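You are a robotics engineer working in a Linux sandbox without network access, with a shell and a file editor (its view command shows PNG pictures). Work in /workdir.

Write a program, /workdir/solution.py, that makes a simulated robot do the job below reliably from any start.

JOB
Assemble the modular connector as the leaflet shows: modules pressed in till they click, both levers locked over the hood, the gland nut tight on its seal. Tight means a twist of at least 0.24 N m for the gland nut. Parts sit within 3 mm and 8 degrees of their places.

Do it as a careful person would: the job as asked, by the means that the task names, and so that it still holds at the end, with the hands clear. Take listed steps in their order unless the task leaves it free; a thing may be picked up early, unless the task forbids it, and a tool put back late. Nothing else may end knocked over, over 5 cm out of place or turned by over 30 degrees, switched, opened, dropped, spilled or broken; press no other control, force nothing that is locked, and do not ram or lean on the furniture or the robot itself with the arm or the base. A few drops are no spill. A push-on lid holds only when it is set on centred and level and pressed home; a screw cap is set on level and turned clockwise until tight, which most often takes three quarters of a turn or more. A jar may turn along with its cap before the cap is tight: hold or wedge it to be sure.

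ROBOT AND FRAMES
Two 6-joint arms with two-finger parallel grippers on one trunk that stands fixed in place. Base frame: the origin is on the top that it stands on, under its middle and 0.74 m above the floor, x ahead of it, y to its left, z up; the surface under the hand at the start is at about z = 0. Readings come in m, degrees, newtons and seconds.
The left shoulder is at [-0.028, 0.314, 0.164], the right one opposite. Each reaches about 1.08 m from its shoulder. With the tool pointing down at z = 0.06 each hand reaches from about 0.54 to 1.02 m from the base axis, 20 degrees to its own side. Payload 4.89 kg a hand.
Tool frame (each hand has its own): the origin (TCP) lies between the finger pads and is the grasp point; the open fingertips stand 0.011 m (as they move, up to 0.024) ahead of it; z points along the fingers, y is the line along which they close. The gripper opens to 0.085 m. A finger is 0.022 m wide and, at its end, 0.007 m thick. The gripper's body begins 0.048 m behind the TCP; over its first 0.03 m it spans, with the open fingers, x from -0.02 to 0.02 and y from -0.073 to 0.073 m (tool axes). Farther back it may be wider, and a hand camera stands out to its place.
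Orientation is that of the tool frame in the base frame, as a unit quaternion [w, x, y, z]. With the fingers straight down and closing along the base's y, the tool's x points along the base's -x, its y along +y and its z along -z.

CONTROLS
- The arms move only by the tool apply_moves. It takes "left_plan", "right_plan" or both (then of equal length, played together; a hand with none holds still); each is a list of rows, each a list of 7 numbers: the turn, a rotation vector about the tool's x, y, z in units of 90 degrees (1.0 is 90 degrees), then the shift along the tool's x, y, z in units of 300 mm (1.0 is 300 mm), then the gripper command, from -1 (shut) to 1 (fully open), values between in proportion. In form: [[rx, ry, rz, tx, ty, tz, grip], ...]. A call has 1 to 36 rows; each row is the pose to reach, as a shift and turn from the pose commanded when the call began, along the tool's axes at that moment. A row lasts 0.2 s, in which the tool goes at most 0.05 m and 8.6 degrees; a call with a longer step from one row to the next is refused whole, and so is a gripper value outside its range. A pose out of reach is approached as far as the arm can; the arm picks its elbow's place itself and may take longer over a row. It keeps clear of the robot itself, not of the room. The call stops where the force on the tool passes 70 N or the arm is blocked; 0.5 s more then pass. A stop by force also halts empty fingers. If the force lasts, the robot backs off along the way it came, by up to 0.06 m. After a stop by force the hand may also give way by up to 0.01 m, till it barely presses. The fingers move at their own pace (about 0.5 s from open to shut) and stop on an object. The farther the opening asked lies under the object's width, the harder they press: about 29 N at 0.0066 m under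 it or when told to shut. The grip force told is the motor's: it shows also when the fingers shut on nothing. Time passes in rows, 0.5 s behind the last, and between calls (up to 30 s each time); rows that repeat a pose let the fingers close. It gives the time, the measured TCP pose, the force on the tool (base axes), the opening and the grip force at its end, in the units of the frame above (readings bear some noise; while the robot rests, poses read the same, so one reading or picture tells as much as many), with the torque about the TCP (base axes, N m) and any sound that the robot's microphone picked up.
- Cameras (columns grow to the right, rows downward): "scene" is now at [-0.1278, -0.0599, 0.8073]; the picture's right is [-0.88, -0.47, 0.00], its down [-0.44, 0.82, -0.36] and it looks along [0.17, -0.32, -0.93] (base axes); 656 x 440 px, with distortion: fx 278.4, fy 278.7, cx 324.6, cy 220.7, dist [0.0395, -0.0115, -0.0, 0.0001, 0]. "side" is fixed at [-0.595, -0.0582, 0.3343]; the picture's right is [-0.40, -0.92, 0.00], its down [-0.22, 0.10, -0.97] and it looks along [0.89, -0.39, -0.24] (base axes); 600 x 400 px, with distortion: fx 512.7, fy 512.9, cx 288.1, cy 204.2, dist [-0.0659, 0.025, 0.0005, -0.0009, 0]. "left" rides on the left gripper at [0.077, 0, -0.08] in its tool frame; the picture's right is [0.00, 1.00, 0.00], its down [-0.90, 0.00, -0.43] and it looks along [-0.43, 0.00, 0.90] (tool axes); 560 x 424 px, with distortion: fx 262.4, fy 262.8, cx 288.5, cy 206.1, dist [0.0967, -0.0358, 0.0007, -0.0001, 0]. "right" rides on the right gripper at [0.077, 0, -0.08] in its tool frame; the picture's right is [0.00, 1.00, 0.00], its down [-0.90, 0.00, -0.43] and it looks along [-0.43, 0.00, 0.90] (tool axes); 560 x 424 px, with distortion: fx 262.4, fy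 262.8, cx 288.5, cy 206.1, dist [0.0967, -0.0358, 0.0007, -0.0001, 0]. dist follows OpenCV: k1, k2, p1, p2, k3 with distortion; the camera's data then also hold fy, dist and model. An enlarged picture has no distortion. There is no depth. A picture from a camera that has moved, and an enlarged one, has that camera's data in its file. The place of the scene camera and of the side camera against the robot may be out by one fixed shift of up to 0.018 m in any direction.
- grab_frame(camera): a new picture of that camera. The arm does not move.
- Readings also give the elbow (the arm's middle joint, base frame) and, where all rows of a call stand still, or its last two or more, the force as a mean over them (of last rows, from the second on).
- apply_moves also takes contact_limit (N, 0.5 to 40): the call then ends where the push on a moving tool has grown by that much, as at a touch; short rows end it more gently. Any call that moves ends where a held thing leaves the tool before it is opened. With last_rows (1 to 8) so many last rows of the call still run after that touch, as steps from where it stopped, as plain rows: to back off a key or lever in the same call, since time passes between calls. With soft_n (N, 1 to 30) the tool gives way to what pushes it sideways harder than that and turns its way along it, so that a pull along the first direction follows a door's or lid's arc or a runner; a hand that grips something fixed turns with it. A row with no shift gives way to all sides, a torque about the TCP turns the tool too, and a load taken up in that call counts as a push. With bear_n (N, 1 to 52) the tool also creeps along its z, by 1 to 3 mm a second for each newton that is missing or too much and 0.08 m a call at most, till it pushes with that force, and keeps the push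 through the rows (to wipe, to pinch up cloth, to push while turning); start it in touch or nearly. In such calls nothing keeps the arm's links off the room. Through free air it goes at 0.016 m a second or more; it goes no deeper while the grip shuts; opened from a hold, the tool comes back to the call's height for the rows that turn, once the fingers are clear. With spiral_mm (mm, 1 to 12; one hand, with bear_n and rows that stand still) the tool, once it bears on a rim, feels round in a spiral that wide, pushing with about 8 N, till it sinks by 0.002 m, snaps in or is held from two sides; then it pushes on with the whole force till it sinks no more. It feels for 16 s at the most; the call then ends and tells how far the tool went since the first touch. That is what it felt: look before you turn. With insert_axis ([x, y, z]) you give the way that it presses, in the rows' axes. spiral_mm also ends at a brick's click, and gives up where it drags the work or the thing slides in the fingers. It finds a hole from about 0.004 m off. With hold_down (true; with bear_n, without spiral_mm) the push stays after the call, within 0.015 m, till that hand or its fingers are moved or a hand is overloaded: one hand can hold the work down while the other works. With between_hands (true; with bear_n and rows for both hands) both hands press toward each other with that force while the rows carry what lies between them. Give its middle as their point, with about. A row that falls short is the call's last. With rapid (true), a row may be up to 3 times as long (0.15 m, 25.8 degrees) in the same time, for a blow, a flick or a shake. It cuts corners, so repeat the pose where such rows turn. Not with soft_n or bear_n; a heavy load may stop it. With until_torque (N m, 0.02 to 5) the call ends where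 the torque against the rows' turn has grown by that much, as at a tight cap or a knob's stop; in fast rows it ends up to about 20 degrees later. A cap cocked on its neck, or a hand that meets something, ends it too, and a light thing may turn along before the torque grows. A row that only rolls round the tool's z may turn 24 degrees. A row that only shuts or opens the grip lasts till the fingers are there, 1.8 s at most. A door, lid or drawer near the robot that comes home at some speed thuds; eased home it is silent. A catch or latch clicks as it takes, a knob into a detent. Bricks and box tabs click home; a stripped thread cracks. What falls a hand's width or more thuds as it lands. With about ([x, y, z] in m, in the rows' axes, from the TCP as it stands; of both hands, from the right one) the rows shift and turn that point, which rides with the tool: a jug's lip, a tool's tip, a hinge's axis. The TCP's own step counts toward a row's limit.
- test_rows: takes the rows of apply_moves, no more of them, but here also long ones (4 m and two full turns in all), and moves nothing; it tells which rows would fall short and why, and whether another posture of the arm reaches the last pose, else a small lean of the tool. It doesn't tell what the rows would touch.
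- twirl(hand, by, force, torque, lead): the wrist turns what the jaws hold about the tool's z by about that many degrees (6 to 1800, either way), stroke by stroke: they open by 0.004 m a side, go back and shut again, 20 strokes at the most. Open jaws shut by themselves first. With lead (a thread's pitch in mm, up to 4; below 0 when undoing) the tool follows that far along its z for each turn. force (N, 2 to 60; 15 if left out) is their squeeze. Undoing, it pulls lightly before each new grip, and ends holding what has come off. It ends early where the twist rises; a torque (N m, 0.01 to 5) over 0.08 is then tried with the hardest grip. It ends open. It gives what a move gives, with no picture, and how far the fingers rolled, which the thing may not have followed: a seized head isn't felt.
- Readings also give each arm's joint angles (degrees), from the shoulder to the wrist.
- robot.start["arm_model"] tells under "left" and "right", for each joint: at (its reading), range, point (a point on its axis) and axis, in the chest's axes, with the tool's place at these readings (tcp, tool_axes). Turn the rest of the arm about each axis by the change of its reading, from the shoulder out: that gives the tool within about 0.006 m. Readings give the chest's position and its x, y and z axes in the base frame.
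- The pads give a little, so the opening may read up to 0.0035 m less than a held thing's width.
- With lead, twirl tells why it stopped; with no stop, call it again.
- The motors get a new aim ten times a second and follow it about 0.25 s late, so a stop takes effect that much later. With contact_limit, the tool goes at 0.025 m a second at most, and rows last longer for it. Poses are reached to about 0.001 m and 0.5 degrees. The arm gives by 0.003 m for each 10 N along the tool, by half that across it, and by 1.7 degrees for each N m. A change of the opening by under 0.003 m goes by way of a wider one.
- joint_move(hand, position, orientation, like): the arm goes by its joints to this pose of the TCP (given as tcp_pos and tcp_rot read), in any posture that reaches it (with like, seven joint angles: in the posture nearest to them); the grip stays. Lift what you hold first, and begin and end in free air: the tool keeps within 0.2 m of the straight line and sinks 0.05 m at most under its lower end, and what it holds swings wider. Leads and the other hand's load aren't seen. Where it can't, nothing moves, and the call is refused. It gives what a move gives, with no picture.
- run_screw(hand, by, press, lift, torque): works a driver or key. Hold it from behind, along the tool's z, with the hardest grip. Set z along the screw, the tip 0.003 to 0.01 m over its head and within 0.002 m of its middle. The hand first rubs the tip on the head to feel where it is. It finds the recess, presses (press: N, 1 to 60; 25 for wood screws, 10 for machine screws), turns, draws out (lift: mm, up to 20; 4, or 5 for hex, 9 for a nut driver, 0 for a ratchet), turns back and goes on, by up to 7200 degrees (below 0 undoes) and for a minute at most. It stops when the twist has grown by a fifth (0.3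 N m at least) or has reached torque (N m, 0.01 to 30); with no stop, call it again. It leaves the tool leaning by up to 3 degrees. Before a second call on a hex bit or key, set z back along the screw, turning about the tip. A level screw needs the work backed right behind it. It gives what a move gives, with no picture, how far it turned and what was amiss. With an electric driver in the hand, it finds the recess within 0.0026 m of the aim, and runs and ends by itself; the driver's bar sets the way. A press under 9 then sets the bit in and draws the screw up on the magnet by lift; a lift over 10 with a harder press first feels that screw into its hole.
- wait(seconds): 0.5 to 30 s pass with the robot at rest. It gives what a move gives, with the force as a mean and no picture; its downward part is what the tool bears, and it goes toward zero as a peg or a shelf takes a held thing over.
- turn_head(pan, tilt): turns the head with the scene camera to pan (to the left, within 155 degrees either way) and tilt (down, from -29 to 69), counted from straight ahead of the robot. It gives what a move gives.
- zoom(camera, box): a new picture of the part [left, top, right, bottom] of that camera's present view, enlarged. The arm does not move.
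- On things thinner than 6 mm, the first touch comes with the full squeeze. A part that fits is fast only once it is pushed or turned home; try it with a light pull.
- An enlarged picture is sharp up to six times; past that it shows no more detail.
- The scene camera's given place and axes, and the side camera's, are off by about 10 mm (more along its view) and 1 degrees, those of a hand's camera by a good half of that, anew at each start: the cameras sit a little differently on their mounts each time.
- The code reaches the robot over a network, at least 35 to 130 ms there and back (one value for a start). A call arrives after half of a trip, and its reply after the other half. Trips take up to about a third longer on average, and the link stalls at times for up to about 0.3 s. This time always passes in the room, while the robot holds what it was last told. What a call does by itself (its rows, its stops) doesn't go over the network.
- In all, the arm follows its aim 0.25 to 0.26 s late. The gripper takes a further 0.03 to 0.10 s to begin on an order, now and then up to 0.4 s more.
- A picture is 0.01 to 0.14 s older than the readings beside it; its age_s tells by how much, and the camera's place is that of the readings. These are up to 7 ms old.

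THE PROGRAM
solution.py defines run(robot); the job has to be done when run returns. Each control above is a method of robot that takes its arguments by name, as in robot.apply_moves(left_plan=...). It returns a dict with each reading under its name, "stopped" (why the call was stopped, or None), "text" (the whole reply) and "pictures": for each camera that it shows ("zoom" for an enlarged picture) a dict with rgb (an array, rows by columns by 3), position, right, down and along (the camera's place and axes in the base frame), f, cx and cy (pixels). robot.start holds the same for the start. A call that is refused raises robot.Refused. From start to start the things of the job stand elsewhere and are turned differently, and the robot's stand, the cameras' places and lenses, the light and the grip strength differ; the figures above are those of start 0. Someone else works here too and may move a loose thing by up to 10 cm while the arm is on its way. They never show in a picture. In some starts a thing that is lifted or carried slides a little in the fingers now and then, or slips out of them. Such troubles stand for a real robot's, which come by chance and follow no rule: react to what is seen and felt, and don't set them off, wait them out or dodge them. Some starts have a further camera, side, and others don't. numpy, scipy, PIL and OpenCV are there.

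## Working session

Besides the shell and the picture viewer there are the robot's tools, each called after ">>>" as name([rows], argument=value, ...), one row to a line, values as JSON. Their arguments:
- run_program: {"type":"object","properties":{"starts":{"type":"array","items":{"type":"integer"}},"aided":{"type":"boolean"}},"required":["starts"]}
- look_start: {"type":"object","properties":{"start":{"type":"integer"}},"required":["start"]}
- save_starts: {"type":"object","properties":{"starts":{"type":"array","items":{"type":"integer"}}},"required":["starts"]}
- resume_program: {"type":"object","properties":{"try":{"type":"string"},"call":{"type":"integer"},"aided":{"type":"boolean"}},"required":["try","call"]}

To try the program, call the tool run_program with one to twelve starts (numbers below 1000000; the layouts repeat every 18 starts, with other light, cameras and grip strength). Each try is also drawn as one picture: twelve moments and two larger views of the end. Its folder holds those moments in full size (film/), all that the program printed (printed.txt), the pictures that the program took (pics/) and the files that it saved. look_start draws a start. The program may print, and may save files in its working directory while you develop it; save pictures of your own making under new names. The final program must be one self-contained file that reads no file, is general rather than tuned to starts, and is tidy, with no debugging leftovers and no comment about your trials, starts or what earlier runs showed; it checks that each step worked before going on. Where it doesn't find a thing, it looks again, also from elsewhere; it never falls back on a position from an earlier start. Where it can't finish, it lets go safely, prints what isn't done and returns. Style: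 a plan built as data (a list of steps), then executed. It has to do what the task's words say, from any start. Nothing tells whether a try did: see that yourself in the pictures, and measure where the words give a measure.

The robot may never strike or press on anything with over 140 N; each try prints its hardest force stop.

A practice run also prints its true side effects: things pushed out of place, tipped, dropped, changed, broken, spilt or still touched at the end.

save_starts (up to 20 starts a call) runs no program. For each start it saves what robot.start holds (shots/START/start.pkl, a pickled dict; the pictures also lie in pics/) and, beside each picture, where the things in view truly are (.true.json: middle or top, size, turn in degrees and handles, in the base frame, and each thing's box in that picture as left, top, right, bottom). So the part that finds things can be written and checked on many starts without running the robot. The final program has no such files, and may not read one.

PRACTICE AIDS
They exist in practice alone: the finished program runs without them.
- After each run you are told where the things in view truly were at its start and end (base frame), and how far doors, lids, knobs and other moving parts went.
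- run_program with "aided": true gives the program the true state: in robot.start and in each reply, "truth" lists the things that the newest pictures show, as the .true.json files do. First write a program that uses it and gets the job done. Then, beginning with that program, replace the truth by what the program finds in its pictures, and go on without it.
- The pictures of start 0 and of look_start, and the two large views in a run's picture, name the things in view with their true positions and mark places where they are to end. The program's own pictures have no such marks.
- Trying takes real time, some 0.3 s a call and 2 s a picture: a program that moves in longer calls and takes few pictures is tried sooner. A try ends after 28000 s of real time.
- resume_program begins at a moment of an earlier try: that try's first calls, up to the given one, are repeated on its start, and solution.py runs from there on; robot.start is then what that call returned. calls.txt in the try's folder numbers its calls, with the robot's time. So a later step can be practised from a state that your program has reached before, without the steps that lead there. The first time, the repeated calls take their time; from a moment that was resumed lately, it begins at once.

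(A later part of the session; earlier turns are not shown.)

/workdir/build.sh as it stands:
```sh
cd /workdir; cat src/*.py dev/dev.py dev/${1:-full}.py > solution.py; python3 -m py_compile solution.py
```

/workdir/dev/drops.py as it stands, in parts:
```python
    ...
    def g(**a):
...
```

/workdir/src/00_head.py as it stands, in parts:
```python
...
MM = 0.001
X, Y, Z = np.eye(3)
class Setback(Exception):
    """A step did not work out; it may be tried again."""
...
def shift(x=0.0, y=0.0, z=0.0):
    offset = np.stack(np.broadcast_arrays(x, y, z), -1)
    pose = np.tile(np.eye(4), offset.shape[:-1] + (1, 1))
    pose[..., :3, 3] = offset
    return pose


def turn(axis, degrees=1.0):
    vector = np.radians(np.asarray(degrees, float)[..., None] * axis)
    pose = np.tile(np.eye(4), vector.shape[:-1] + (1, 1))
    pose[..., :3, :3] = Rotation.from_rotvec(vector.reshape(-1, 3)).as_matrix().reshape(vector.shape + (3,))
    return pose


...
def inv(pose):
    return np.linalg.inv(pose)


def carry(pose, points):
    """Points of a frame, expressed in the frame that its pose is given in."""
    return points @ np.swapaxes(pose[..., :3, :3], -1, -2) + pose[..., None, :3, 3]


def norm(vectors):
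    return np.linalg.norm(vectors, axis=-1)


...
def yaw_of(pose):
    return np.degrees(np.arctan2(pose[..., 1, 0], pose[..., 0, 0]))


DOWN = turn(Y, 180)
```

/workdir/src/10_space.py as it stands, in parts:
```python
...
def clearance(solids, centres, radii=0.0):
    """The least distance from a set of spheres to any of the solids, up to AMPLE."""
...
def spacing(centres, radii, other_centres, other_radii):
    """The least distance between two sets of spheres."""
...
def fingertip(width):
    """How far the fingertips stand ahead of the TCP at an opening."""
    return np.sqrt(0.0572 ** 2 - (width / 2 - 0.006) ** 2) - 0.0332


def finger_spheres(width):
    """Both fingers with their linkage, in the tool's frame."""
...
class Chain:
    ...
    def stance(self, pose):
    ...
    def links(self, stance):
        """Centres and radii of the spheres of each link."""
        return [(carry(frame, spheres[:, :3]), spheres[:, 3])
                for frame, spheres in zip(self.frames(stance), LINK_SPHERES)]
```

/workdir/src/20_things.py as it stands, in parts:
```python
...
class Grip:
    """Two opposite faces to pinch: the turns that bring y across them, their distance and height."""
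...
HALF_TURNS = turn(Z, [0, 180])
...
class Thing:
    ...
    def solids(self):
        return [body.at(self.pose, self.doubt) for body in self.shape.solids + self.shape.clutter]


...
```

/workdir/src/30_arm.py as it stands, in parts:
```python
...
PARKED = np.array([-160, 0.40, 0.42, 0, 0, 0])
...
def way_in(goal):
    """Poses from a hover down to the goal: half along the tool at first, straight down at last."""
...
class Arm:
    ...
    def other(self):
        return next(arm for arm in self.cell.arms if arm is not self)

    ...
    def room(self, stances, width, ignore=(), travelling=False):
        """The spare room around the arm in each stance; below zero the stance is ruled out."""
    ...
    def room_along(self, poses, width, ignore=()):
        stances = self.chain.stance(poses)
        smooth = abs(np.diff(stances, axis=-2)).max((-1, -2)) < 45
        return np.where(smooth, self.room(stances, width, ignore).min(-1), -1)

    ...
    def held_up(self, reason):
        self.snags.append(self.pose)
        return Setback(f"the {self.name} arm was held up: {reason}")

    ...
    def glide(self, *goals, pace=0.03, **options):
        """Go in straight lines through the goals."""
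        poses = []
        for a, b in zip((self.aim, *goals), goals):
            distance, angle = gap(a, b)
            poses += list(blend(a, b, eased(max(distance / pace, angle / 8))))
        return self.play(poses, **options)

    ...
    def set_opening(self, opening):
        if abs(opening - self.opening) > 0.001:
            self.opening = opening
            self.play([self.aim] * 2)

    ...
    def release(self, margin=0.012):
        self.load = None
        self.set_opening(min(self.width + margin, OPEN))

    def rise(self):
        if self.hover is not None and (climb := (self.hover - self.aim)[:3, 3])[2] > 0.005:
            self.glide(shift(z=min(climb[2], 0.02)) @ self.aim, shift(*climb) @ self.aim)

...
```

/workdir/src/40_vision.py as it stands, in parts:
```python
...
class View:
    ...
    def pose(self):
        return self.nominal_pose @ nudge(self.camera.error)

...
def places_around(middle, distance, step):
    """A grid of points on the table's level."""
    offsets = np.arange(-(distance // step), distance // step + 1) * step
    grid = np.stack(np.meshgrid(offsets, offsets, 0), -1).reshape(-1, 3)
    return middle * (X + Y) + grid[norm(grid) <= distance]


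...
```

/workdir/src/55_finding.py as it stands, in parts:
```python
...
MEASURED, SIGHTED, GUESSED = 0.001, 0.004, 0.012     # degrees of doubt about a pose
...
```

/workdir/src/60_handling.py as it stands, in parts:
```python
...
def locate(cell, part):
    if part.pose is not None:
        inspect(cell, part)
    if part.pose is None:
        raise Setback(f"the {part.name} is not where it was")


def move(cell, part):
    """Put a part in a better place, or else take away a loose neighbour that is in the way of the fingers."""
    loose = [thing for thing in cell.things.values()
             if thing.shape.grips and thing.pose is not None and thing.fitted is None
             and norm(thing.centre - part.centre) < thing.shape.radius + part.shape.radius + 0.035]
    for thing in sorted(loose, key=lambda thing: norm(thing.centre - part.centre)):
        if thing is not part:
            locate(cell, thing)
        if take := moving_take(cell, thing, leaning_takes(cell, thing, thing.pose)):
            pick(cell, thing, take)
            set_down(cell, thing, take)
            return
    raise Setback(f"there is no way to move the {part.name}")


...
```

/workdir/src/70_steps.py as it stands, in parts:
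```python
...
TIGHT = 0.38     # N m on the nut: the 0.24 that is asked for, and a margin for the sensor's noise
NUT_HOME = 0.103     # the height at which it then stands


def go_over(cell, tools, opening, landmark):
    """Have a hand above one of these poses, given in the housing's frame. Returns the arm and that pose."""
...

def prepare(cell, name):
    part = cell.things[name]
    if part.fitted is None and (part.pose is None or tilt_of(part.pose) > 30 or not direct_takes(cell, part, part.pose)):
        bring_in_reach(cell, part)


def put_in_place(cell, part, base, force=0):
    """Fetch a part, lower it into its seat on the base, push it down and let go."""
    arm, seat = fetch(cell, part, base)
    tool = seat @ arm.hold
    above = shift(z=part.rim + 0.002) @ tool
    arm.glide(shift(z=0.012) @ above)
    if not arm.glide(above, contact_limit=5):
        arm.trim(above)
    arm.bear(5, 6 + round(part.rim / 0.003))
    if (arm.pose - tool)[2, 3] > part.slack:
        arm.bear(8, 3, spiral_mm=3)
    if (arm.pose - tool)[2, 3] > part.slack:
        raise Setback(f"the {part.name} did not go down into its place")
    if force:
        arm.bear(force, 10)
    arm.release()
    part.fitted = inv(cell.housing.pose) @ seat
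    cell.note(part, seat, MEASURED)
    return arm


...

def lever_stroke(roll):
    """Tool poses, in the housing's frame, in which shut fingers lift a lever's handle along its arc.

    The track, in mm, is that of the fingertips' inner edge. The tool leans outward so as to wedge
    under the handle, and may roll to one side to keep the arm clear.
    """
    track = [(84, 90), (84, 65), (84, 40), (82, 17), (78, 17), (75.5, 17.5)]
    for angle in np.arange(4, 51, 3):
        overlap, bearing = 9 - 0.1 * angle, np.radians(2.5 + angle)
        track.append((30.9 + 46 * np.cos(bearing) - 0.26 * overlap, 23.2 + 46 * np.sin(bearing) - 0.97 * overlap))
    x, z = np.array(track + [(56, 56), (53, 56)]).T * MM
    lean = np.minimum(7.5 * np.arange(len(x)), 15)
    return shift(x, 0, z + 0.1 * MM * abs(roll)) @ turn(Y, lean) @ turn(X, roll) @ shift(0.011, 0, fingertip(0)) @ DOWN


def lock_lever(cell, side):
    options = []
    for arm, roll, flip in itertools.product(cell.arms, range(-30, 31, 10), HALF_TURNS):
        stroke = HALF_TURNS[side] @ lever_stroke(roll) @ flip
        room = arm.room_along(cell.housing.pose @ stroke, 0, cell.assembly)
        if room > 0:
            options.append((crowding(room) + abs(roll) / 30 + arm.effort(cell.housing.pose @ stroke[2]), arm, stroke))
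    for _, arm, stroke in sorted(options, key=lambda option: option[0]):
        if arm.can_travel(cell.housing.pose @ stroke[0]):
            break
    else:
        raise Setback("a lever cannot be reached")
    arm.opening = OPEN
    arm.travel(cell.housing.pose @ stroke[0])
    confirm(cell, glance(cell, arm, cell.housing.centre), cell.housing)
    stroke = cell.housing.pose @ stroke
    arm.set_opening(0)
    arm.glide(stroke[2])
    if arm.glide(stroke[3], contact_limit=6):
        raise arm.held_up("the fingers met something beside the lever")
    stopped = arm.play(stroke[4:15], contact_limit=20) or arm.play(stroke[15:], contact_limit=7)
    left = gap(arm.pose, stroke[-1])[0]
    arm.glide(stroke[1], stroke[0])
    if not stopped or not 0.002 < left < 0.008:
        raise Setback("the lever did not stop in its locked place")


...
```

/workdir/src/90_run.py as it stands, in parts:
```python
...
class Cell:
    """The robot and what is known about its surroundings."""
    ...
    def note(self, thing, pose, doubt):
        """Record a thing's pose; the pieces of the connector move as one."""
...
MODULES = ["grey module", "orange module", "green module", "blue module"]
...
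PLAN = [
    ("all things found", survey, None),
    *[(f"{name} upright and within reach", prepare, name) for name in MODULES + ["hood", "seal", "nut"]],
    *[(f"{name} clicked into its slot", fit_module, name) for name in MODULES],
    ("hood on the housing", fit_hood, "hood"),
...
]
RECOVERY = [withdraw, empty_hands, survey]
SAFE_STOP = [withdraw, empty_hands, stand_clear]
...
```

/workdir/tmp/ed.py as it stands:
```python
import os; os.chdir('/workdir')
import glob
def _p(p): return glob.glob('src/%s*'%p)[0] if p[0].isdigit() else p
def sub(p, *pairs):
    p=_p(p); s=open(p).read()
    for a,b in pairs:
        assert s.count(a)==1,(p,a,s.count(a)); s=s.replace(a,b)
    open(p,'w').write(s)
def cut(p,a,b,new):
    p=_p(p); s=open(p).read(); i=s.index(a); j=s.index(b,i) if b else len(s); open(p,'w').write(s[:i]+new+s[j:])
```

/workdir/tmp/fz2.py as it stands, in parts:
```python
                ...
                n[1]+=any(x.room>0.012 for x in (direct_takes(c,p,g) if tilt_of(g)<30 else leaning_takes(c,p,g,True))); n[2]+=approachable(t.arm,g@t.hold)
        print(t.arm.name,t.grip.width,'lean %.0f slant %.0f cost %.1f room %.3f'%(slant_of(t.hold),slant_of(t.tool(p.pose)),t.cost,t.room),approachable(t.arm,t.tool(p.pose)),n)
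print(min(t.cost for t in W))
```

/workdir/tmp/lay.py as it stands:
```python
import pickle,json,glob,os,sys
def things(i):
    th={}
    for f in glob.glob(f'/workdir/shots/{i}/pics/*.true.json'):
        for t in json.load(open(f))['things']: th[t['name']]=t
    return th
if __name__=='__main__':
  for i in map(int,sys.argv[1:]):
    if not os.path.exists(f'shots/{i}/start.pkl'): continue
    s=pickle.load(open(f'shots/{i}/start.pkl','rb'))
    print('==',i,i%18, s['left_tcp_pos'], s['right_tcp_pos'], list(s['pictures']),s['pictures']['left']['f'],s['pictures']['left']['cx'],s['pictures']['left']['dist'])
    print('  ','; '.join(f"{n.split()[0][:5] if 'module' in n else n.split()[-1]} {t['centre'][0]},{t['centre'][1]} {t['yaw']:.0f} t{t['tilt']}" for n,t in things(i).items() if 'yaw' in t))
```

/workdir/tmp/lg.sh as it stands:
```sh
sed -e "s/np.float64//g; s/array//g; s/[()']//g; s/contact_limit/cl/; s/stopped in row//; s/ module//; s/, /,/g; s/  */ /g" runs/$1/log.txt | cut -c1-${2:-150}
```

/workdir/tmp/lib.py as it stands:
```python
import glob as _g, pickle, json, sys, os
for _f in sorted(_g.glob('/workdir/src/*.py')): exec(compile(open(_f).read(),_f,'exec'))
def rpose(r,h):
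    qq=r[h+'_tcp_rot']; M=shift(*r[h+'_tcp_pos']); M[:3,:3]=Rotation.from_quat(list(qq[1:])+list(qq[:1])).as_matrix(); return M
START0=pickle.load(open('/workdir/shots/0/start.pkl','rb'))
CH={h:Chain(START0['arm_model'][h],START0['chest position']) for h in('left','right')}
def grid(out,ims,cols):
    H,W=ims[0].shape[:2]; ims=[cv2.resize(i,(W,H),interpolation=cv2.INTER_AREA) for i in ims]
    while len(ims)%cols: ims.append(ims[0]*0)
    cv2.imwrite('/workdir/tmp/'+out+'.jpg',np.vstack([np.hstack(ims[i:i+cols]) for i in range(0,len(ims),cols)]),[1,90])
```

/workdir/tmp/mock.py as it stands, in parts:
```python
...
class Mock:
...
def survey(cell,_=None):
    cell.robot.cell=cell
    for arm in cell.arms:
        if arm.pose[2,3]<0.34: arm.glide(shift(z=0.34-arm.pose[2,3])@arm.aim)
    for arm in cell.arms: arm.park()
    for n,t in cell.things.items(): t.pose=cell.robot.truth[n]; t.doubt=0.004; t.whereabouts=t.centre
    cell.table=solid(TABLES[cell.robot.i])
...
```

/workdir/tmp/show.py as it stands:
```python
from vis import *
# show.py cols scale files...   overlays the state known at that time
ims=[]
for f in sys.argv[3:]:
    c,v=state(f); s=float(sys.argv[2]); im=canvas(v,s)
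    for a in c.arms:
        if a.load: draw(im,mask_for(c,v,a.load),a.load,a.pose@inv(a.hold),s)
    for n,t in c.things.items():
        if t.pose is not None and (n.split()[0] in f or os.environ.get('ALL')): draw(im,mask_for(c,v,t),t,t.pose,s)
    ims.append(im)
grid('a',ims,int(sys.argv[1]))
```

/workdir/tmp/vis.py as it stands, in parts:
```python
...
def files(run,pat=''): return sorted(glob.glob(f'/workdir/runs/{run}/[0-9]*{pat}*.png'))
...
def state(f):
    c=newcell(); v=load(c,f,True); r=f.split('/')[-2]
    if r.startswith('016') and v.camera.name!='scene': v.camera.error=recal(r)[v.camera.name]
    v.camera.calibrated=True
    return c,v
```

```bash
cd /workdir; bash tmp/lg.sh 025_start108 150 | grep -n "blue\|seal" | head -30; R=/workdir/runs/025_start108; ls $R | grep -i "png" | sed -n '14,40p' | tr '\n' ' '; ALL=1 python3 tmp/show.py 2 0.6 $R/10[35]_inspect_blue.png $R/261*.png $R/270*.png
```

```text
1: inspect 38 blue [0.84] at [31.2 -262.9 21.0] tilt 180 yaw -87
20: inspect 81 blue [0.64,0.92] at [28.5 -263.3 25.2] tilt 16 yaw 94
21:done: blue upright and within reach
23: inspect 83 seal [1.0] at [260.2 -583.1 10.5] tilt 0 yaw 17
24: pick 86 seal right tilt 10 room 0.027 w 0.016 open 0.04
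25: confirm 88 seal [-0.3 0.1] 0.99 at [260.0 -583.0 10.5] tilt 0 yaw 16
28:setback: the right arm was held up: the fingers did not close squarely on the seal
29: inspect 105 blue [0.54,0.98] at [28.2 -263.3 24.8] tilt 17 yaw 94
30: inspect 107 seal [0.99] at [268.3 -660.9 10.5] tilt 0 yaw -9
31: pick 107 seal right tilt 0 room 0.043 w 0.016 open 0.04
32: confirm 109 seal [0.1 0.2] 1.00 at [268.4 -660.7 10.5] tilt 0 yaw -6
34: load 116 seal True [0.8 -0.1 0.2] lean 0.0 at [89.9 -149.9 95.7] tilt 0 yaw 15
36: inspect 125 seal [1.0] at [90.0 -150.2 10.5] tilt 0 yaw 2
37:done: seal upright and within reach
82: inspect 197 blue [0.64,0.94] at [28.6 -263.8 24.8] tilt 17 yaw -86
83: pick 197 blue left tilt 17 room 0.021 w 0.03 open 0.054
84: confirm 199 blue [-0.1 -0.0] 0.82 at [28.5 -263.7 24.8] tilt 17 yaw -85
86: load 205 blue True [-0.5 -0.1 0.8] lean -0.0 at [224.1 -308.5 102.7] tilt 0 yaw -45
95:done: blue clicked into its slot
120: inspect 253 seal [1.0] at [90.4 -150.1 10.5] tilt 0 yaw -7
121: pick 253 seal left tilt 0 room 0.019 w 0.016 open 0.04
122: confirm 255 seal [0.0 0.7] 0.82 at [90.4 -149.4 10.5] tilt 0 yaw -7
124: load 261 seal True [-3.0 0.6 2.9] lean 0.0 at [209.6 -291.9 157.9] tilt 0 yaw -45
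131:setback: the seal does not sit in its place
132: inspect 283 seal [0.87,0.95] at [205.7 -289.7 113.3] tilt 172 yaw 21
133:done: seal in the gland
042_pick_orange.png 048_check_l_orange.png 049_set_dow_orange.png 054_inspect_orange.png 056_inspect_green.png 062_pick_green.png 068_check_l_green.png 069_set_dow_green.png 077_inspect_green.png 079_inspect_blue.png 081_inspect_blue.png 083_inspect_seal.png 088_pick_seal.png 100_scene.png 103_inspect_blue.png 105_inspect_blue.png 107_inspect_seal.png 109_pick_seal.png 116_check_l_seal.png 117_set_dow_seal.png 125_inspect_seal.png 127_inspect_grey.png 129_pick_grey.png 136_check_l_grey.png 137_fetch_grey.png 150_inspect_orange.png 153_pick_orange.png 
```

View /workdir/tmp/a.jpg

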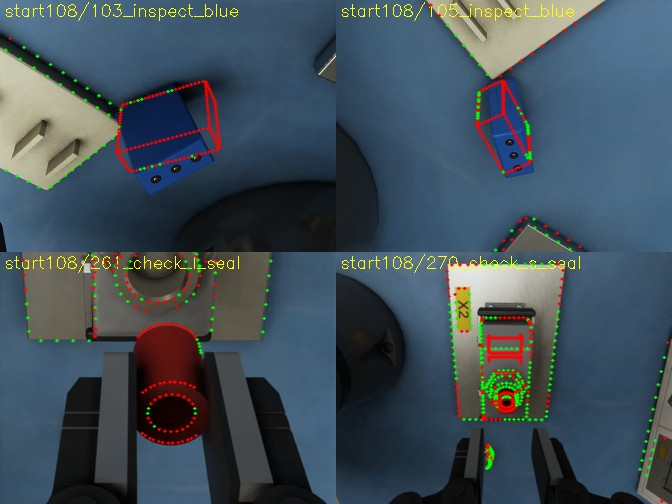

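```bash
cd /workdir/tmp; export OMP_NUM_THREADS=1; bash -c 'cd ..; bash tmp/lg.sh 025_start109 130 | grep -v "^ #" | head -42'; cat mock.py; cat all.sh; R=/workdir/runs/025_start109; ls $R/*scene.png; cd ..; ALL=1 python3 tmp/show.py 2 0.5 $(ls $R/*scene.png | head -2)
```

```text
done: all things found
 inspect 42 grey [0.89,0.89] at [335.3 357.5 6.9] tilt 90 yaw 167
 pick 45 grey left tilt 30 room 0.002 w 0.03 open 0.041
 confirm 47 grey [0.1 0.5] 0.94 at [335.4 357.9 6.9] tilt 90 yaw 167
 load 53 grey True [-0.1 0.2 0.2] lean -0.0 at [398.3 355.0 104.9] tilt 0 yaw 15
 inspect 61 grey [0.96] at [358.6 345.1 21.0] tilt 0 yaw 12
done: grey upright and within reach
done: orange upright and within reach
done: green upright and within reach
 inspect 65 blue [0.96,0.92] at [340.8 509.4 7.3] tilt 90 yaw 76
 pick 68 blue left tilt 40 room 0.021 w 0.03 open 0.054
 confirm 70 blue [0.4 0.3] 0.96 at [340.8 509.7 7.3] tilt 90 yaw 77
 load 77 blue True [-0.0 0.1 0.7] lean 0.0 at [457.2 367.2 105.6] tilt 0 yaw -135
 inspect 86 blue [0.94] at [434.1 344.7 21.0] tilt 0 yaw 46
done: blue upright and within reach
done: hood upright and within reach
done: seal upright and within reach
done: nut upright and within reach
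 inspect 88 grey [0.94] at [358.6 345.0 21.0] tilt 0 yaw 13
 pick 88 grey right tilt 0 room 0.021 w 0.03 open 0.054
 confirm 90 grey [0.1 0.5] 0.97 at [358.8 345.4 21.0] tilt 0 yaw 13
 load 97 grey True [2.0 0.6 -0.9] lean -0.0 at [226.9 309.6 105.4] tilt 0 yaw -136
setback: the housing is no longer in its place
 load 101 grey True [0.3 0.0 -0.3] lean -0.0 at [255.4 135.3 104.6] tilt 0 yaw 165
 inspect 116 grey [0.94] at [253.6 134.7 21.0] tilt 0 yaw 165
 pick 118 grey left tilt 0 room 0.022 w 0.03 open 0.054
 confirm 121 grey [0.1 0.1] 0.99 at [253.7 134.8 21.0] tilt 0 yaw 165
 load 127 grey True [0.3 -0.0 0.1] lean -0.0 at [195.6 195.6 103.7] tilt 0 yaw -45
 inspect 133 grey [0.97] at [194.6 194.9 21.0] tilt 0 yaw 135
 pick 135 grey left tilt 0 room 0.026 w 0.03 open 0.054
 confirm 138 grey [0.1 0.2] 0.92 at [194.8 195.1 21.0] tilt 0 yaw 135
 load 144 grey True [-0.2 -0.0 0.1] lean 0.0 at [195.1 195.5 103.7] tilt 0 yaw -45
 inspect 150 grey [0.97] at [193.7 194.3 21.0] tilt 0 yaw 136
 pick 152 grey left tilt 0 room 0.027 w 0.03 open 0.054
 confirm 155 grey [0.0 -0.3] 0.98 at [193.8 194.0 21.0] tilt 0 yaw 135
 load 161 grey True [-0.3 -0.0 0.2] lean -0.0 at [195.9 194.6 103.9] tilt 0 yaw -45
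 inspect 167 grey [0.97] at [194.7 195.3 21.0] tilt 0 yaw 136
 pick 169 grey left tilt 0 room 0.026 w 0.03 open 0.054
 confirm 172 grey [-0.4 -0.0] 0.96 at [194.3 195.3 21.0] tilt 0 yaw 136
 load 178 grey True [-1.1 0.0 -0.3] lean 0.0 at [195.7 194.5 104.1] tilt 0 yaw -45
 inspect 184 grey [0.96] at [194.0 195.2 21.0] tilt 0 yaw 135
 pick 186 grey left tilt 0 room 0.027 w 0.03 open 0.054
import lib,time
from lib import *
import lay
NAMES={'connector housing':'housing','connector hood':'hood','gland seal':'seal','gland nut':'nut','grey power module':'grey module','orange signal module':'orange module','green data module':'green module','blue air module':'blue module','leaflet':'leaflet','module board':'board'}
def layout(i):
    th={}
    for k in sorted(map(int,os.listdir('/workdir/shots')),reverse=True):
        if k%18==i: th.update(lay.things(k))
    out={}
    for n,t in th.items():
        if n not in NAMES: continue
        P=shift(*t['centre'][:2],t['foot_top_z'][0])@turn(Z,t['yaw'])
        if t['tilt']>45: P=shift(*t['centre'])@turn(Z,t['yaw'])@(turn(Y,90) if t['centre'][2]<0.01 else turn(X,90))@shift(z=-0.021)
        out[NAMES[n]]=P
    out.setdefault('leaflet',shift(-0.166,-0.05)@turn(Z,89)); out.setdefault('board',out['housing']@shift(-0.3 if i in(0,7,9) else -0.22,-0.05 if i in(0,7,9) else 0)); out.setdefault('seal',shift(0.1,0.05))
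    return out
class Mock:
    class Refused(Exception): pass
    def __init__(s,i,truth=None):
        s.start=pickle.load(open(f'/workdir/shots/{i if i!=13 else 31}/start.pkl','rb')); s.truth=truth or layout(i); s.i=i
        s.T={h:rpose(s.start,h) for h in CH}; s.w={h:0.085 for h in CH}; s.t=0; s.calls=0; s.held=None; s.picks=[]; s.turned=0
    def reply(s,stopped=None):
        r={'stopped':stopped,'t':s.t,'text':''}
        for h,T in s.T.items():
            q=Rotation.from_matrix(T[:3,:3]).as_quat(); r.update({h+'_tcp_pos':T[:3,3].tolist(),h+'_tcp_rot':[q[3],*q[:3]],h+'_grip_width':s.w[h],h+'_contact_force':[0,0,0],h+'_moment':[0,0,0.4]})
        return r
    def test_rows(s,**k): return {'text':'every row is in reach'}
    def wait(s,**k): return s.reply()
    def apply_moves(s,left_plan=None,right_plan=None,**k):
        h='left' if left_plan else 'right'; rows=np.array(left_plan or right_plan); assert 1<=len(rows)<=36
        P=np.concatenate([s.T[h][None],s.T[h]@nudge(np.c_[rows[:,3:6]*300,rows[:,:3]*90])]); d,a=gap(P[:-1],P[1:])
        assert d.max()<=0.05 and (a.max()<=8.6 or a.max()<=24 and abs(rows[:,[0,1,3,4,5]]).max()<1e-6),(d.max(),a.max())
        s.T[h]=P[-1]; s.t+=0.2*len(rows)+0.7; s.calls+=1; w=(rows[-1,6]+1)*0.0425; st=None
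        if k.get('contact_limit')==7: s.T[h]=blend(P[-2],P[-1],-0.5); st='force'
        if 'bear_n' in k and 'until_torque' not in k:
            if s.held: s.T[h]=shift(z=s.cell.things[s.held[1]].seats[0][2,3]-(s.T[h]@s.held[2])[2,3])@s.T[h]
            else: s.T[h][2,3]=0.0896 if s.T[h][2,3]<0.12 else 0.1493
        if 'until_torque' in k:
            s.turned+=a.sum(); st='torque' if s.turned>1100 else None
        if s.held and s.held[0]==h:
            s.truth[s.held[1]]=s.T[h]@s.held[2]
            if w>0.001:
                n=s.held[1]; L=s.cell.things[n].shape.laid(s.truth[n])
                if gap(L,s.truth[n])[0]<0.008: s.truth[n]=L
                s.held=None; s.w[h]=w
        else:
            if w<0.001 and s.w[h]>0.001:
                tip=carry(s.T[h],np.array([[x,0,z] for x in(-0.01,0,0.01) for z in (0.021,0.012)]))
                for n,t in s.cell.things.items():
                    if t.shape.grips and (t.fitted is None or n=='nut') and clearance([b.at(s.truth[n]) for b in t.shape.solids],tip)<0.0:
                        rel=inv(s.T[h])@s.truth[n]; s.held=(h,n,rel); w=np.ptp(carry(rel,t.shape.corners if n=='nut' else next(b for b in t.shape.solids[::-1 if n=='hood' and rel[2,3]>0.075 else 1] if b.at(s.truth[n]).distance(tip).min()<0).corners)[:,1]); s.picks.append(f'{h[0]}:{n.split()[0]}@{180-tilt_of(s.T[h]):.0f}' if t.fitted is None else '.')
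            s.w[h]=w
        return s.reply(st)
def survey(cell,_=None):
    cell.robot.cell=cell
    for arm in cell.arms:
        if arm.pose[2,3]<0.34: arm.glide(shift(z=0.34-arm.pose[2,3])@arm.aim)
    for arm in cell.arms: arm.park()
    for n,t in cell.things.items(): t.pose=cell.robot.truth[n]; t.doubt=0.004; t.whereabouts=t.centre
    cell.table=solid(TABLES[cell.robot.i])
TABLES=pickle.load(open('/workdir/tmp/tables.pkl','rb'))
for _i in (14,16): TABLES[_i]=TABLES[min([k for k in TABLES if k not in (14,16)],key=lambda k:gap(layout(k)['leaflet'],layout(_i)['leaflet'])[0])]
def inspect(cell,part,*a): part.pose=cell.robot.truth[part.name]; part.doubt=0.001; part.whereabouts=part.centre
class V:
    pose=shift()
    def share(s,*a): return 1,1
lib.PLAN[0]=('found',survey,None); lib.RECOVERY[-1]=survey; lib.ATTEMPTS=1
lib.inspect=inspect; lib.confirm=lib.glance=lambda *a:None; lib.check_load=lambda *a:True; lib.check_seated=lambda c,arm,*a:arm.rise(); lib.hand_view=lib.mask_for=lambda *a:V()
OUT=[]; lib.print=lambda *a:OUT.append(a)
if __name__=='__main__':
  for i in map(int,sys.argv[1:]):
    m=Mock(i); t=time.time(); OUT.clear(); run(m)
    print(i,[str(a[1]) for a in OUT if a[0]=='setback:'],f'cpu {time.time()-t:.0f} sim {m.t:.0f} calls {m.calls}',' '.join(m.picks),flush=True)
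OMP_NUM_THREADS=1 timeout 550 python3 mock.py $(seq 0 8) > m1.txt 2>&1 & OMP_NUM_THREADS=1 timeout 550 python3 mock.py $(seq 9 17) > m2.txt 2>&1; wait; cat m1.txt m2.txt
/workdir/runs/025_start109/010_scene.png
/workdir/runs/025_start109/113_scene.png
/workdir/runs/025_start109/224_scene.png
/workdir/runs/025_start109/335_scene.png
/workdir/runs/025_start109/446_scene.png
/workdir/runs/025_start109/572_scene.png
/workdir/runs/025_start109/683_scene.png
/workdir/runs/025_start109/794_scene.png
```

View /workdir/tmp/a.jpg

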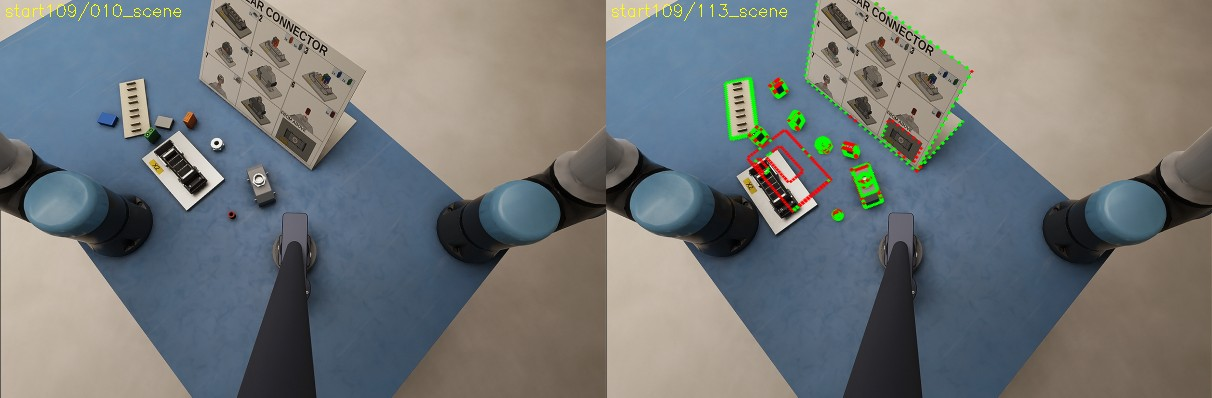

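```bash
cd /workdir/tmp; export OMP_NUM_THREADS=1; cat > h1.py <<'E'
from vis import *
c,v=state(files('025_start109','116_')[0]); print(c.housing.pose[:3,3],yaw_of(c.housing.pose),[a.chain.base for a in c.arms])
arm=c.arms[1]
def rep(tag,tool,w):
    st=arm.chain.stance(tool); hand=finger_spheres(w); links=arm.chain.links(st)+[(carry(tool,hand[:,:3]),hand[:,3])]
    o=arm.other.chain.links(PARKED)
    S=np.array([[spacing(*a,*b) for b in o] for a in links]); i,j=np.unravel_index(S.argmin(),S.shape)
    D=norm(links[i][0][:,None]-o[j][0])-links[i][1][:,None]-o[j][1]; k=np.unravel_index(D.argmin(),D.shape)
    print(tag,'stance',st,'room %.3f'%arm.room(st,w,c.assembly),'other %.3f'%S.min(),(i,j),k,'way %.3f'%arm.room_along(way_in(tool),w,c.assembly))
for n in MODULES+['hood']:
    p=c.things[n]; g=p.shape.grips[0]
    for hold in shift(x=p.aside)@HALF_TURNS@g.hold(): rep(n[:5],c.housing.pose@p.seats[0]@hold,g.width+0.016)
for side in (0,1):
    print([round(float(arm.room_along(c.housing.pose@HALF_TURNS[side]@lever_stroke(r)@f,0,c.assembly)),3) for f in HALF_TURNS for r in range(-30,31,10)])
E
python3 h1.py | sed 's/np.int64//g'
```

```text
  File "/workdir/tmp/h1.py", line 2, in <module>
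    c,v=state(files('025_start109','116_')[0]); print(c.housing.pose[:3,3],yaw_of(c.housing.pose),[a.chain.base for a in c.arms])
              ~~~~~~~~~~~~~~~~~~~~~~~~~~~~^^^
IndexError: list index out of range
```

```bash
cd /workdir/tmp; export OMP_NUM_THREADS=1; sed -i "s/'116_'/'16_inspect'/" h1.py; python3 h1.py | sed 's/np.int64//g'
```

```text
[0.15 0.31 0.  ] -140.23010733418693 [array([0.06, 0.42, 0.16]), array([ 0.06, -0.42,  0.16])]
grey  stance [  71.8     0.74    0.15    0.      0.   -147.97] room -0.009 other 0.005 ((5), (0)) ((41), (4)) way -0.009
grey  stance [71.8   0.74  0.15 -0.   -0.   32.03] room -0.009 other 0.005 ((5), (0)) ((20), (4)) way -0.009
orang stance [  72.55    0.73    0.15    0.      0.   -147.22] room -0.011 other 0.003 ((5), (0)) ((41), (4)) way -0.011
orang stance [72.55  0.73  0.15 -0.   -0.   32.78] room -0.011 other 0.003 ((5), (0)) ((20), (4)) way -0.011
green stance [  73.33    0.71    0.15    0.      0.   -146.44] room -0.010 other 0.004 ((5), (0)) ((41), (4)) way -0.010
green stance [73.33  0.71  0.15 -0.   -0.   33.56] room -0.010 other 0.004 ((5), (0)) ((20), (4)) way -0.010
blue  stance [  74.15    0.7     0.15    0.      0.   -145.62] room -0.004 other 0.010 ((5), (0)) ((41), (4)) way -0.004
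blue  stance [74.15  0.7   0.15 -0.   -0.   34.38] room -0.004 other 0.010 ((5), (0)) ((20), (4)) way -0.004
hood stance [  72.76    0.72    0.16    0.      0.   -147.01] room -0.011 other 0.003 ((5), (0)) ((41), (4)) way -0.011
hood stance [72.76  0.72  0.16 -0.   -0.   32.99] room -0.011 other 0.003 ((5), (0)) ((20), (4)) way -0.011
[0.015, 0.006, 0.004, 0.017, 0.009, -0.009, -0.026, 0.015, 0.006, 0.004, 0.017, 0.018, 0.007, -0.008]
[-1.0, -1.0, -0.008, 0.015, 0.017, 0.013, 0.01, -1.0, -1.0, -0.008, 0.015, 0.017, 0.013, 0.01]
```

```bash
cd /workdir/tmp; export OMP_NUM_THREADS=1; cat > h2.py <<'E'
from mock import *
np.set_printoptions(suppress=True,precision=0,linewidth=170)
def tasks(cell):
    T=[]
    for n in ('grey module','blue module','hood'):
        p=cell.things[n]; g=p.shape.grips[0]; T.append((n[:4],way_in(p.seats[0]@shift(x=p.aside)@HALF_TURNS@g.hold()),g.width+0.016))
    for side in (0,1): T.append(('lev%d'%side,np.array([HALF_TURNS[side]@lever_stroke(r)[::3]@f for f in HALF_TURNS for r in range(-30,31,10)]),0))
    return T
dice=np.random.default_rng(1); tot=bad=0
for i in map(int,sys.argv[1:]):
    m=Mock(i); c=Cell(m); survey(c); H=c.housing.pose; T=tasks(c); out=[]; n=0
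    loose=[t for t in c.things.values() if t.shape.grips]+[c.housing]
    pl=np.array([(x,y,5) for x in range(-95,96,10) for y in range(-60,61,10)])*MM
    def wr(P): return np.array([max(a.room_along(P@poses,w,loose).max() for a in c.arms) for _,poses,w in T])
    for k in range(150):
        a=dice.uniform(0,360); d=dice.uniform(0.04,0.1); P=H@turn(Z,a)@shift(d)@turn(Z,-a+dice.uniform(-15,15))
        if clearance(c.solids([c.housing])+c.feet,carry(P,pl))<-0.003: continue
        n+=1; r=wr(P)
        if r.min()<0.002:
            fix=next((y for y in sorted(range(-9,10),key=abs) if wr(P@shift(y=y/100)).min()>0.008 and clearance(c.solids([c.housing])+c.feet,carry(P@shift(y=y/100),pl))>-0.003),None)
            out.append((T[r.argmin()][0],fix))
    print(i,H[:2,3]*1e3,wr(H)*1e3,n,len(out),str(out[:8]).replace("'",''),flush=True)
E
(python3 h2.py 0 1 2 3 4 5 6 7 8 > m1.txt & python3 h2.py 9 10 11 12 13 14 15 16 17 > m2.txt; wait); cat m1.txt m2.txt; cd ..; grep -H "no longer\|not where" runs/0[12]*/log.txt | sed 's/runs.//; s/.log.txt:setback: the//' | awk '{print $1,$2,$NF}' | uniq | tr '\n' ';'
```

```text
0 [ 205. -290.] [43. 43. 43. 43. 43.] 67 12 [(grey, 2), (grey, 2), (blue, 2), (hood, 1), (blue, 3), (hood, 1), (grey, 2), (grey, 1)]
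1 [205. 290.] [43. 43. 43. 43. 32.] 28 9 [(blue, 3), (grey, 2), (grey, 3), (blue, 2), (hood, 3), (grey, 2), (grey, 2), (grey, 2)]
2 [162. 201.] [43. 43. 43. 43. 23.] 30 8 [(lev1, None), (lev1, None), (lev1, None), (lev1, None), (lev1, None), (lev1, None), (lev1, None), (lev1, None)]
3 [204. 308.] [36. 33. 33. 43. 13.] 71 25 [(blue, 3), (lev1, None), (lev1, None), (grey, 2), (blue, 7), (grey, 2), (blue, None), (grey, None)]
4 [135. 238.] [42. 43. 43. 43. 43.] 52 6 [(grey, 2), (grey, 2), (grey, 2), (lev0, -4), (grey, 1), (grey, 1)]
5 [215. 264.] [43. 43. 43. 43. 43.] 41 3 [(blue, 2), (grey, 1), (blue, 1)]
6 [160.  50.] [19. 42. 16. 43. 23.] 21 3 [(lev1, -4), (lev1, None), (lev1, -6)]
7 [ 200. -313.] [22. 34. 30. 43. 43.] 26 3 [(grey, 2), (hood, 2), (hood, 2)]
8 [183.  45.] [38. 43. 35. 43. 23.] 59 17 [(lev1, None), (lev1, -2), (lev1, None), (lev1, None), (lev1, None), (lev1, None), (lev1, None), (lev1, None)]
9 [ 231. -313.] [43. 40. 43. 43. 43.] 72 9 [(grey, 2), (grey, 1), (grey, 2), (grey, 2), (grey, 1), (hood, 2), (grey, 2), (grey, 2)]
10 [199. 314.] [28. 28. 25. 43. 12.] 23 5 [(grey, 2), (grey, 1), (lev1, 5), (lev1, None), (grey, 1)]
11 [205. 290.] [43. 43. 43. 43. 22.] 30 11 [(lev1, None), (lev1, None), (lev1, None), (lev1, None), (lev1, None), (lev1, None), (lev1, None), (lev1, None)]
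12 [159.  55.] [19. 42. 17. 43. 23.] 66 21 [(lev1, -2), (lev1, None), (lev1, None), (hood, None), (grey, -4), (lev1, None), (blue, -5), (grey, -6)]
13 [215. 271.] [43. 43. 43. 43. 43.] 85 9 [(grey, 3), (hood, 2), (blue, 1), (lev1, -6), (blue, 1), (blue, 3), (lev1, None), (blue, 2)]
14 [195. 192.] [43. 43. 43. 43. 29.] 37 1 [(lev1, 5)]
15 [114. 188.] [43. 43. 42. 18. 36.] 69 31 [(lev0, None), (lev0, None), (lev0, -5), (lev0, None), (lev1, -3), (lev0, None), (lev0, -3), (lev0, None)]
16 [101. 204.] [43. 36. 43. 31. 23.] 40 4 [(lev0, -4), (lev1, None), (lev0, None), (lev0, -1)]
17 [164.  55.] [24. 42. 18. 43. 28.] 86 22 [(grey, -4), (grey, -3), (hood, -9), (grey, -3), (grey, -5), (lev1, None), (grey, -4), (hood, -9)]
021_start3 nut place;021_start3 nut was;022_start2/log.txt:skip grey was;022_start20/log.txt: raise place");022_start20/log.txt:<run_path>.Setback: the place;023_start11 grey place;023_start8 hood place;023_start9 green was;024_start3 blue be;024_start3 blue was;024_start3 blue be;024_start9 nut was;025_start109 housing place;025_start117 hood place;
```

```bash
cd /workdir/tmp; export OMP_NUM_THREADS=1; cat > e2.py <<'E'
from ed import *
sub('70',('''def prepare(cell, name):''','''def workable(cell, pose, leeway):
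    """Whether the hands could get at the seats and the levers with that much to spare, were the housing at a pose."""
    parts = [thing for thing in cell.things.values() if thing.shape.grips]
    works = [(way_in(part.seats @ shift(x=part.aside) @ HALF_TURNS @ part.shape.grips[0].hold()), 0.05)
             for part in parts if len(part.seats) == 1]
    works += [(np.array([stroke[::3] for _, stroke in lever_strokes(side)]), 0) for side in (0, 1)]
    arms = [arm for arm in cell.arms if norm((arm.chain.base - pose[:3, 3])[:2]) > 0.33]
    return all(any(arm.room_along(pose @ ways, width, parts + [cell.housing]).max() > leeway for arm in arms)
               for ways, width in works)


def make_room(cell, _=None):
    """If the housing stands too cramped, slide it by as little as will do, holding the wall between its last slots."""
    housing = cell.housing
    if len(cell.assembly) > 3 or workable(cell, housing.pose, 0.006):
        return
    plate = carry(housing.pose, np.array([(x, y, 5) for x in range(-95, 96, 10) for y in range(-60, 61, 10)]) * MM)
    slides = [shift(*offset) for offset in sorted(places_around(0 * X, 0.11, 0.01), key=norm)
              if clearance(cell.solids(cell.assembly) + cell.feet, plate + offset) > 0]
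    slide = next((slide for leeway in (0.02, 0.009) for slide in slides
                  if workable(cell, slide @ housing.pose, leeway)), None)
    if slide is None:
        if workable(cell, housing.pose, 0):
            return
        raise Setback("there is no room to work on the housing")
    holds = np.array([shift(x=0.018) @ SLOT_WALL.hold(lean) @ flip for lean in (-20, 0, 20) for flip in HALF_TURNS])
    arm, tool = go_over(cell, holds, 0.011, housing)
    arm.set_opening(0.011)
    if arm.glide(*way_in(tool)[3:], contact_limit=6):
        raise arm.held_up("the fingers did not go into the housing's slots")
    arm.set_opening(0)
    hold = inv(housing.pose) @ arm.pose
    arm.glide(slide @ arm.aim, contact_limit=35)
    arm.release(0.008)
    cell.note(housing, shift(*(arm.pose @ inv(hold) - housing.pose)[:2, 3]) @ housing.pose, SIGHTED)
    arm.hover = slide @ arm.hover
    arm.rise()
    survey(cell)
    if not workable(cell, housing.pose, 0):
        raise Setback("the housing still stands too cramped")


def prepare(cell, name):'''),
('''NUT_HOME = 0.103     # the height at which it then stands
''','''NUT_HOME = 0.103     # the height at which it then stands
SLOT_WALL = Grip(90, 0.003, 0.040, 0.006)
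'''),
('''    if (arm.pose - tool)[2, 3] > part.slack:
        raise Setback(f"the {part.name} did not go down into its place")''','''    if not -0.006 < (arm.pose - tool)[2, 3] < part.slack:
        raise Setback(f"the {part.name} did not go into its place")'''),
('''def lever_stroke(roll):
    """Tool poses, in the housing's frame, in which shut fingers lift a lever's handle along its arc.
''','''def lever_strokes(side):
    """Rows of tool poses, in the housing's frame, in which shut fingers lift a lever's handle along its arc.
'''),
('''    return shift(x, 0, z + 0.1 * MM * abs(roll)) @ turn(Y, lean) @ turn(X, roll) @ shift(0.011, 0, fingertip(0)) @ DOWN
''','''    for roll, flip in itertools.product(range(-30, 31, 10), HALF_TURNS):
        edge = HALF_TURNS[side] @ shift(x, 0, z + 0.1 * MM * abs(roll)) @ turn(Y, lean) @ turn(X, roll)
        yield roll, edge @ shift(0.011, 0, fingertip(0)) @ DOWN @ flip
'''),
('''    for arm, roll, flip in itertools.product(cell.arms, range(-30, 31, 10), HALF_TURNS):
        stroke = HALF_TURNS[side] @ lever_stroke(roll) @ flip
''','''    for arm, (roll, stroke) in itertools.product(cell.arms, lever_strokes(side)):
'''),
('''    else:
        raise Setback("a lever cannot be reached")''','''    else:
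        for part in loose_parts_near(cell, carry(cell.housing.pose @ HALF_TURNS[side], 0.1 * X[None])[0], 0.04):
            locate(cell, part)
            move(cell, part)
        raise Setback("a lever cannot be reached")'''))
cut('60','def move(cell','        if thing is not part','''def loose_parts_near(cell, place, distance):
    parts = [thing for thing in cell.things.values() if thing.shape.grips and thing.pose is not None
             and thing.fitted is None and norm(thing.centre - place) < thing.shape.radius + distance]
    return sorted(parts, key=lambda part: norm(part.centre - place))


def move(cell, part):
    """Put a part in a better place, or else take away a loose neighbour that is in the way of the fingers."""
    for thing in loose_parts_near(cell, part.centre, part.shape.radius + 0.035):
''')
sub('90',("RECOVERY = [withdraw, empty_hands, survey]","RECOVERY = [withdraw, empty_hands, survey, make_room]"),
('''survey, None),
''','''survey, None),
    ("room to work on the housing", make_room, None),
'''))
E
python3 e2.py; sed -i 's/lib.RECOVERY\[-1\]=survey/lib.RECOVERY[2]=lib.survey=survey/' mock.py; cd ..; bash build.sh; sed -n '100,116p' runs/025_start109/calls.txt
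```

```text
100 345.9 s apply_moves
101 346.0 s zoom
102 346.4 s zoom
103 351.2 s apply_moves
104 352.4 s apply_moves
105 355.4 s apply_moves
106 364.1 s apply_moves
107 370.5 s apply_moves
108 371.9 s apply_moves
109 373.0 s turn_head
110 373.2 s zoom
111 373.3 s zoom
112 373.5 s zoom
113 373.6 s zoom
114 395.4 s apply_moves
115 398.6 s apply_moves
116 398.8 s zoom
```

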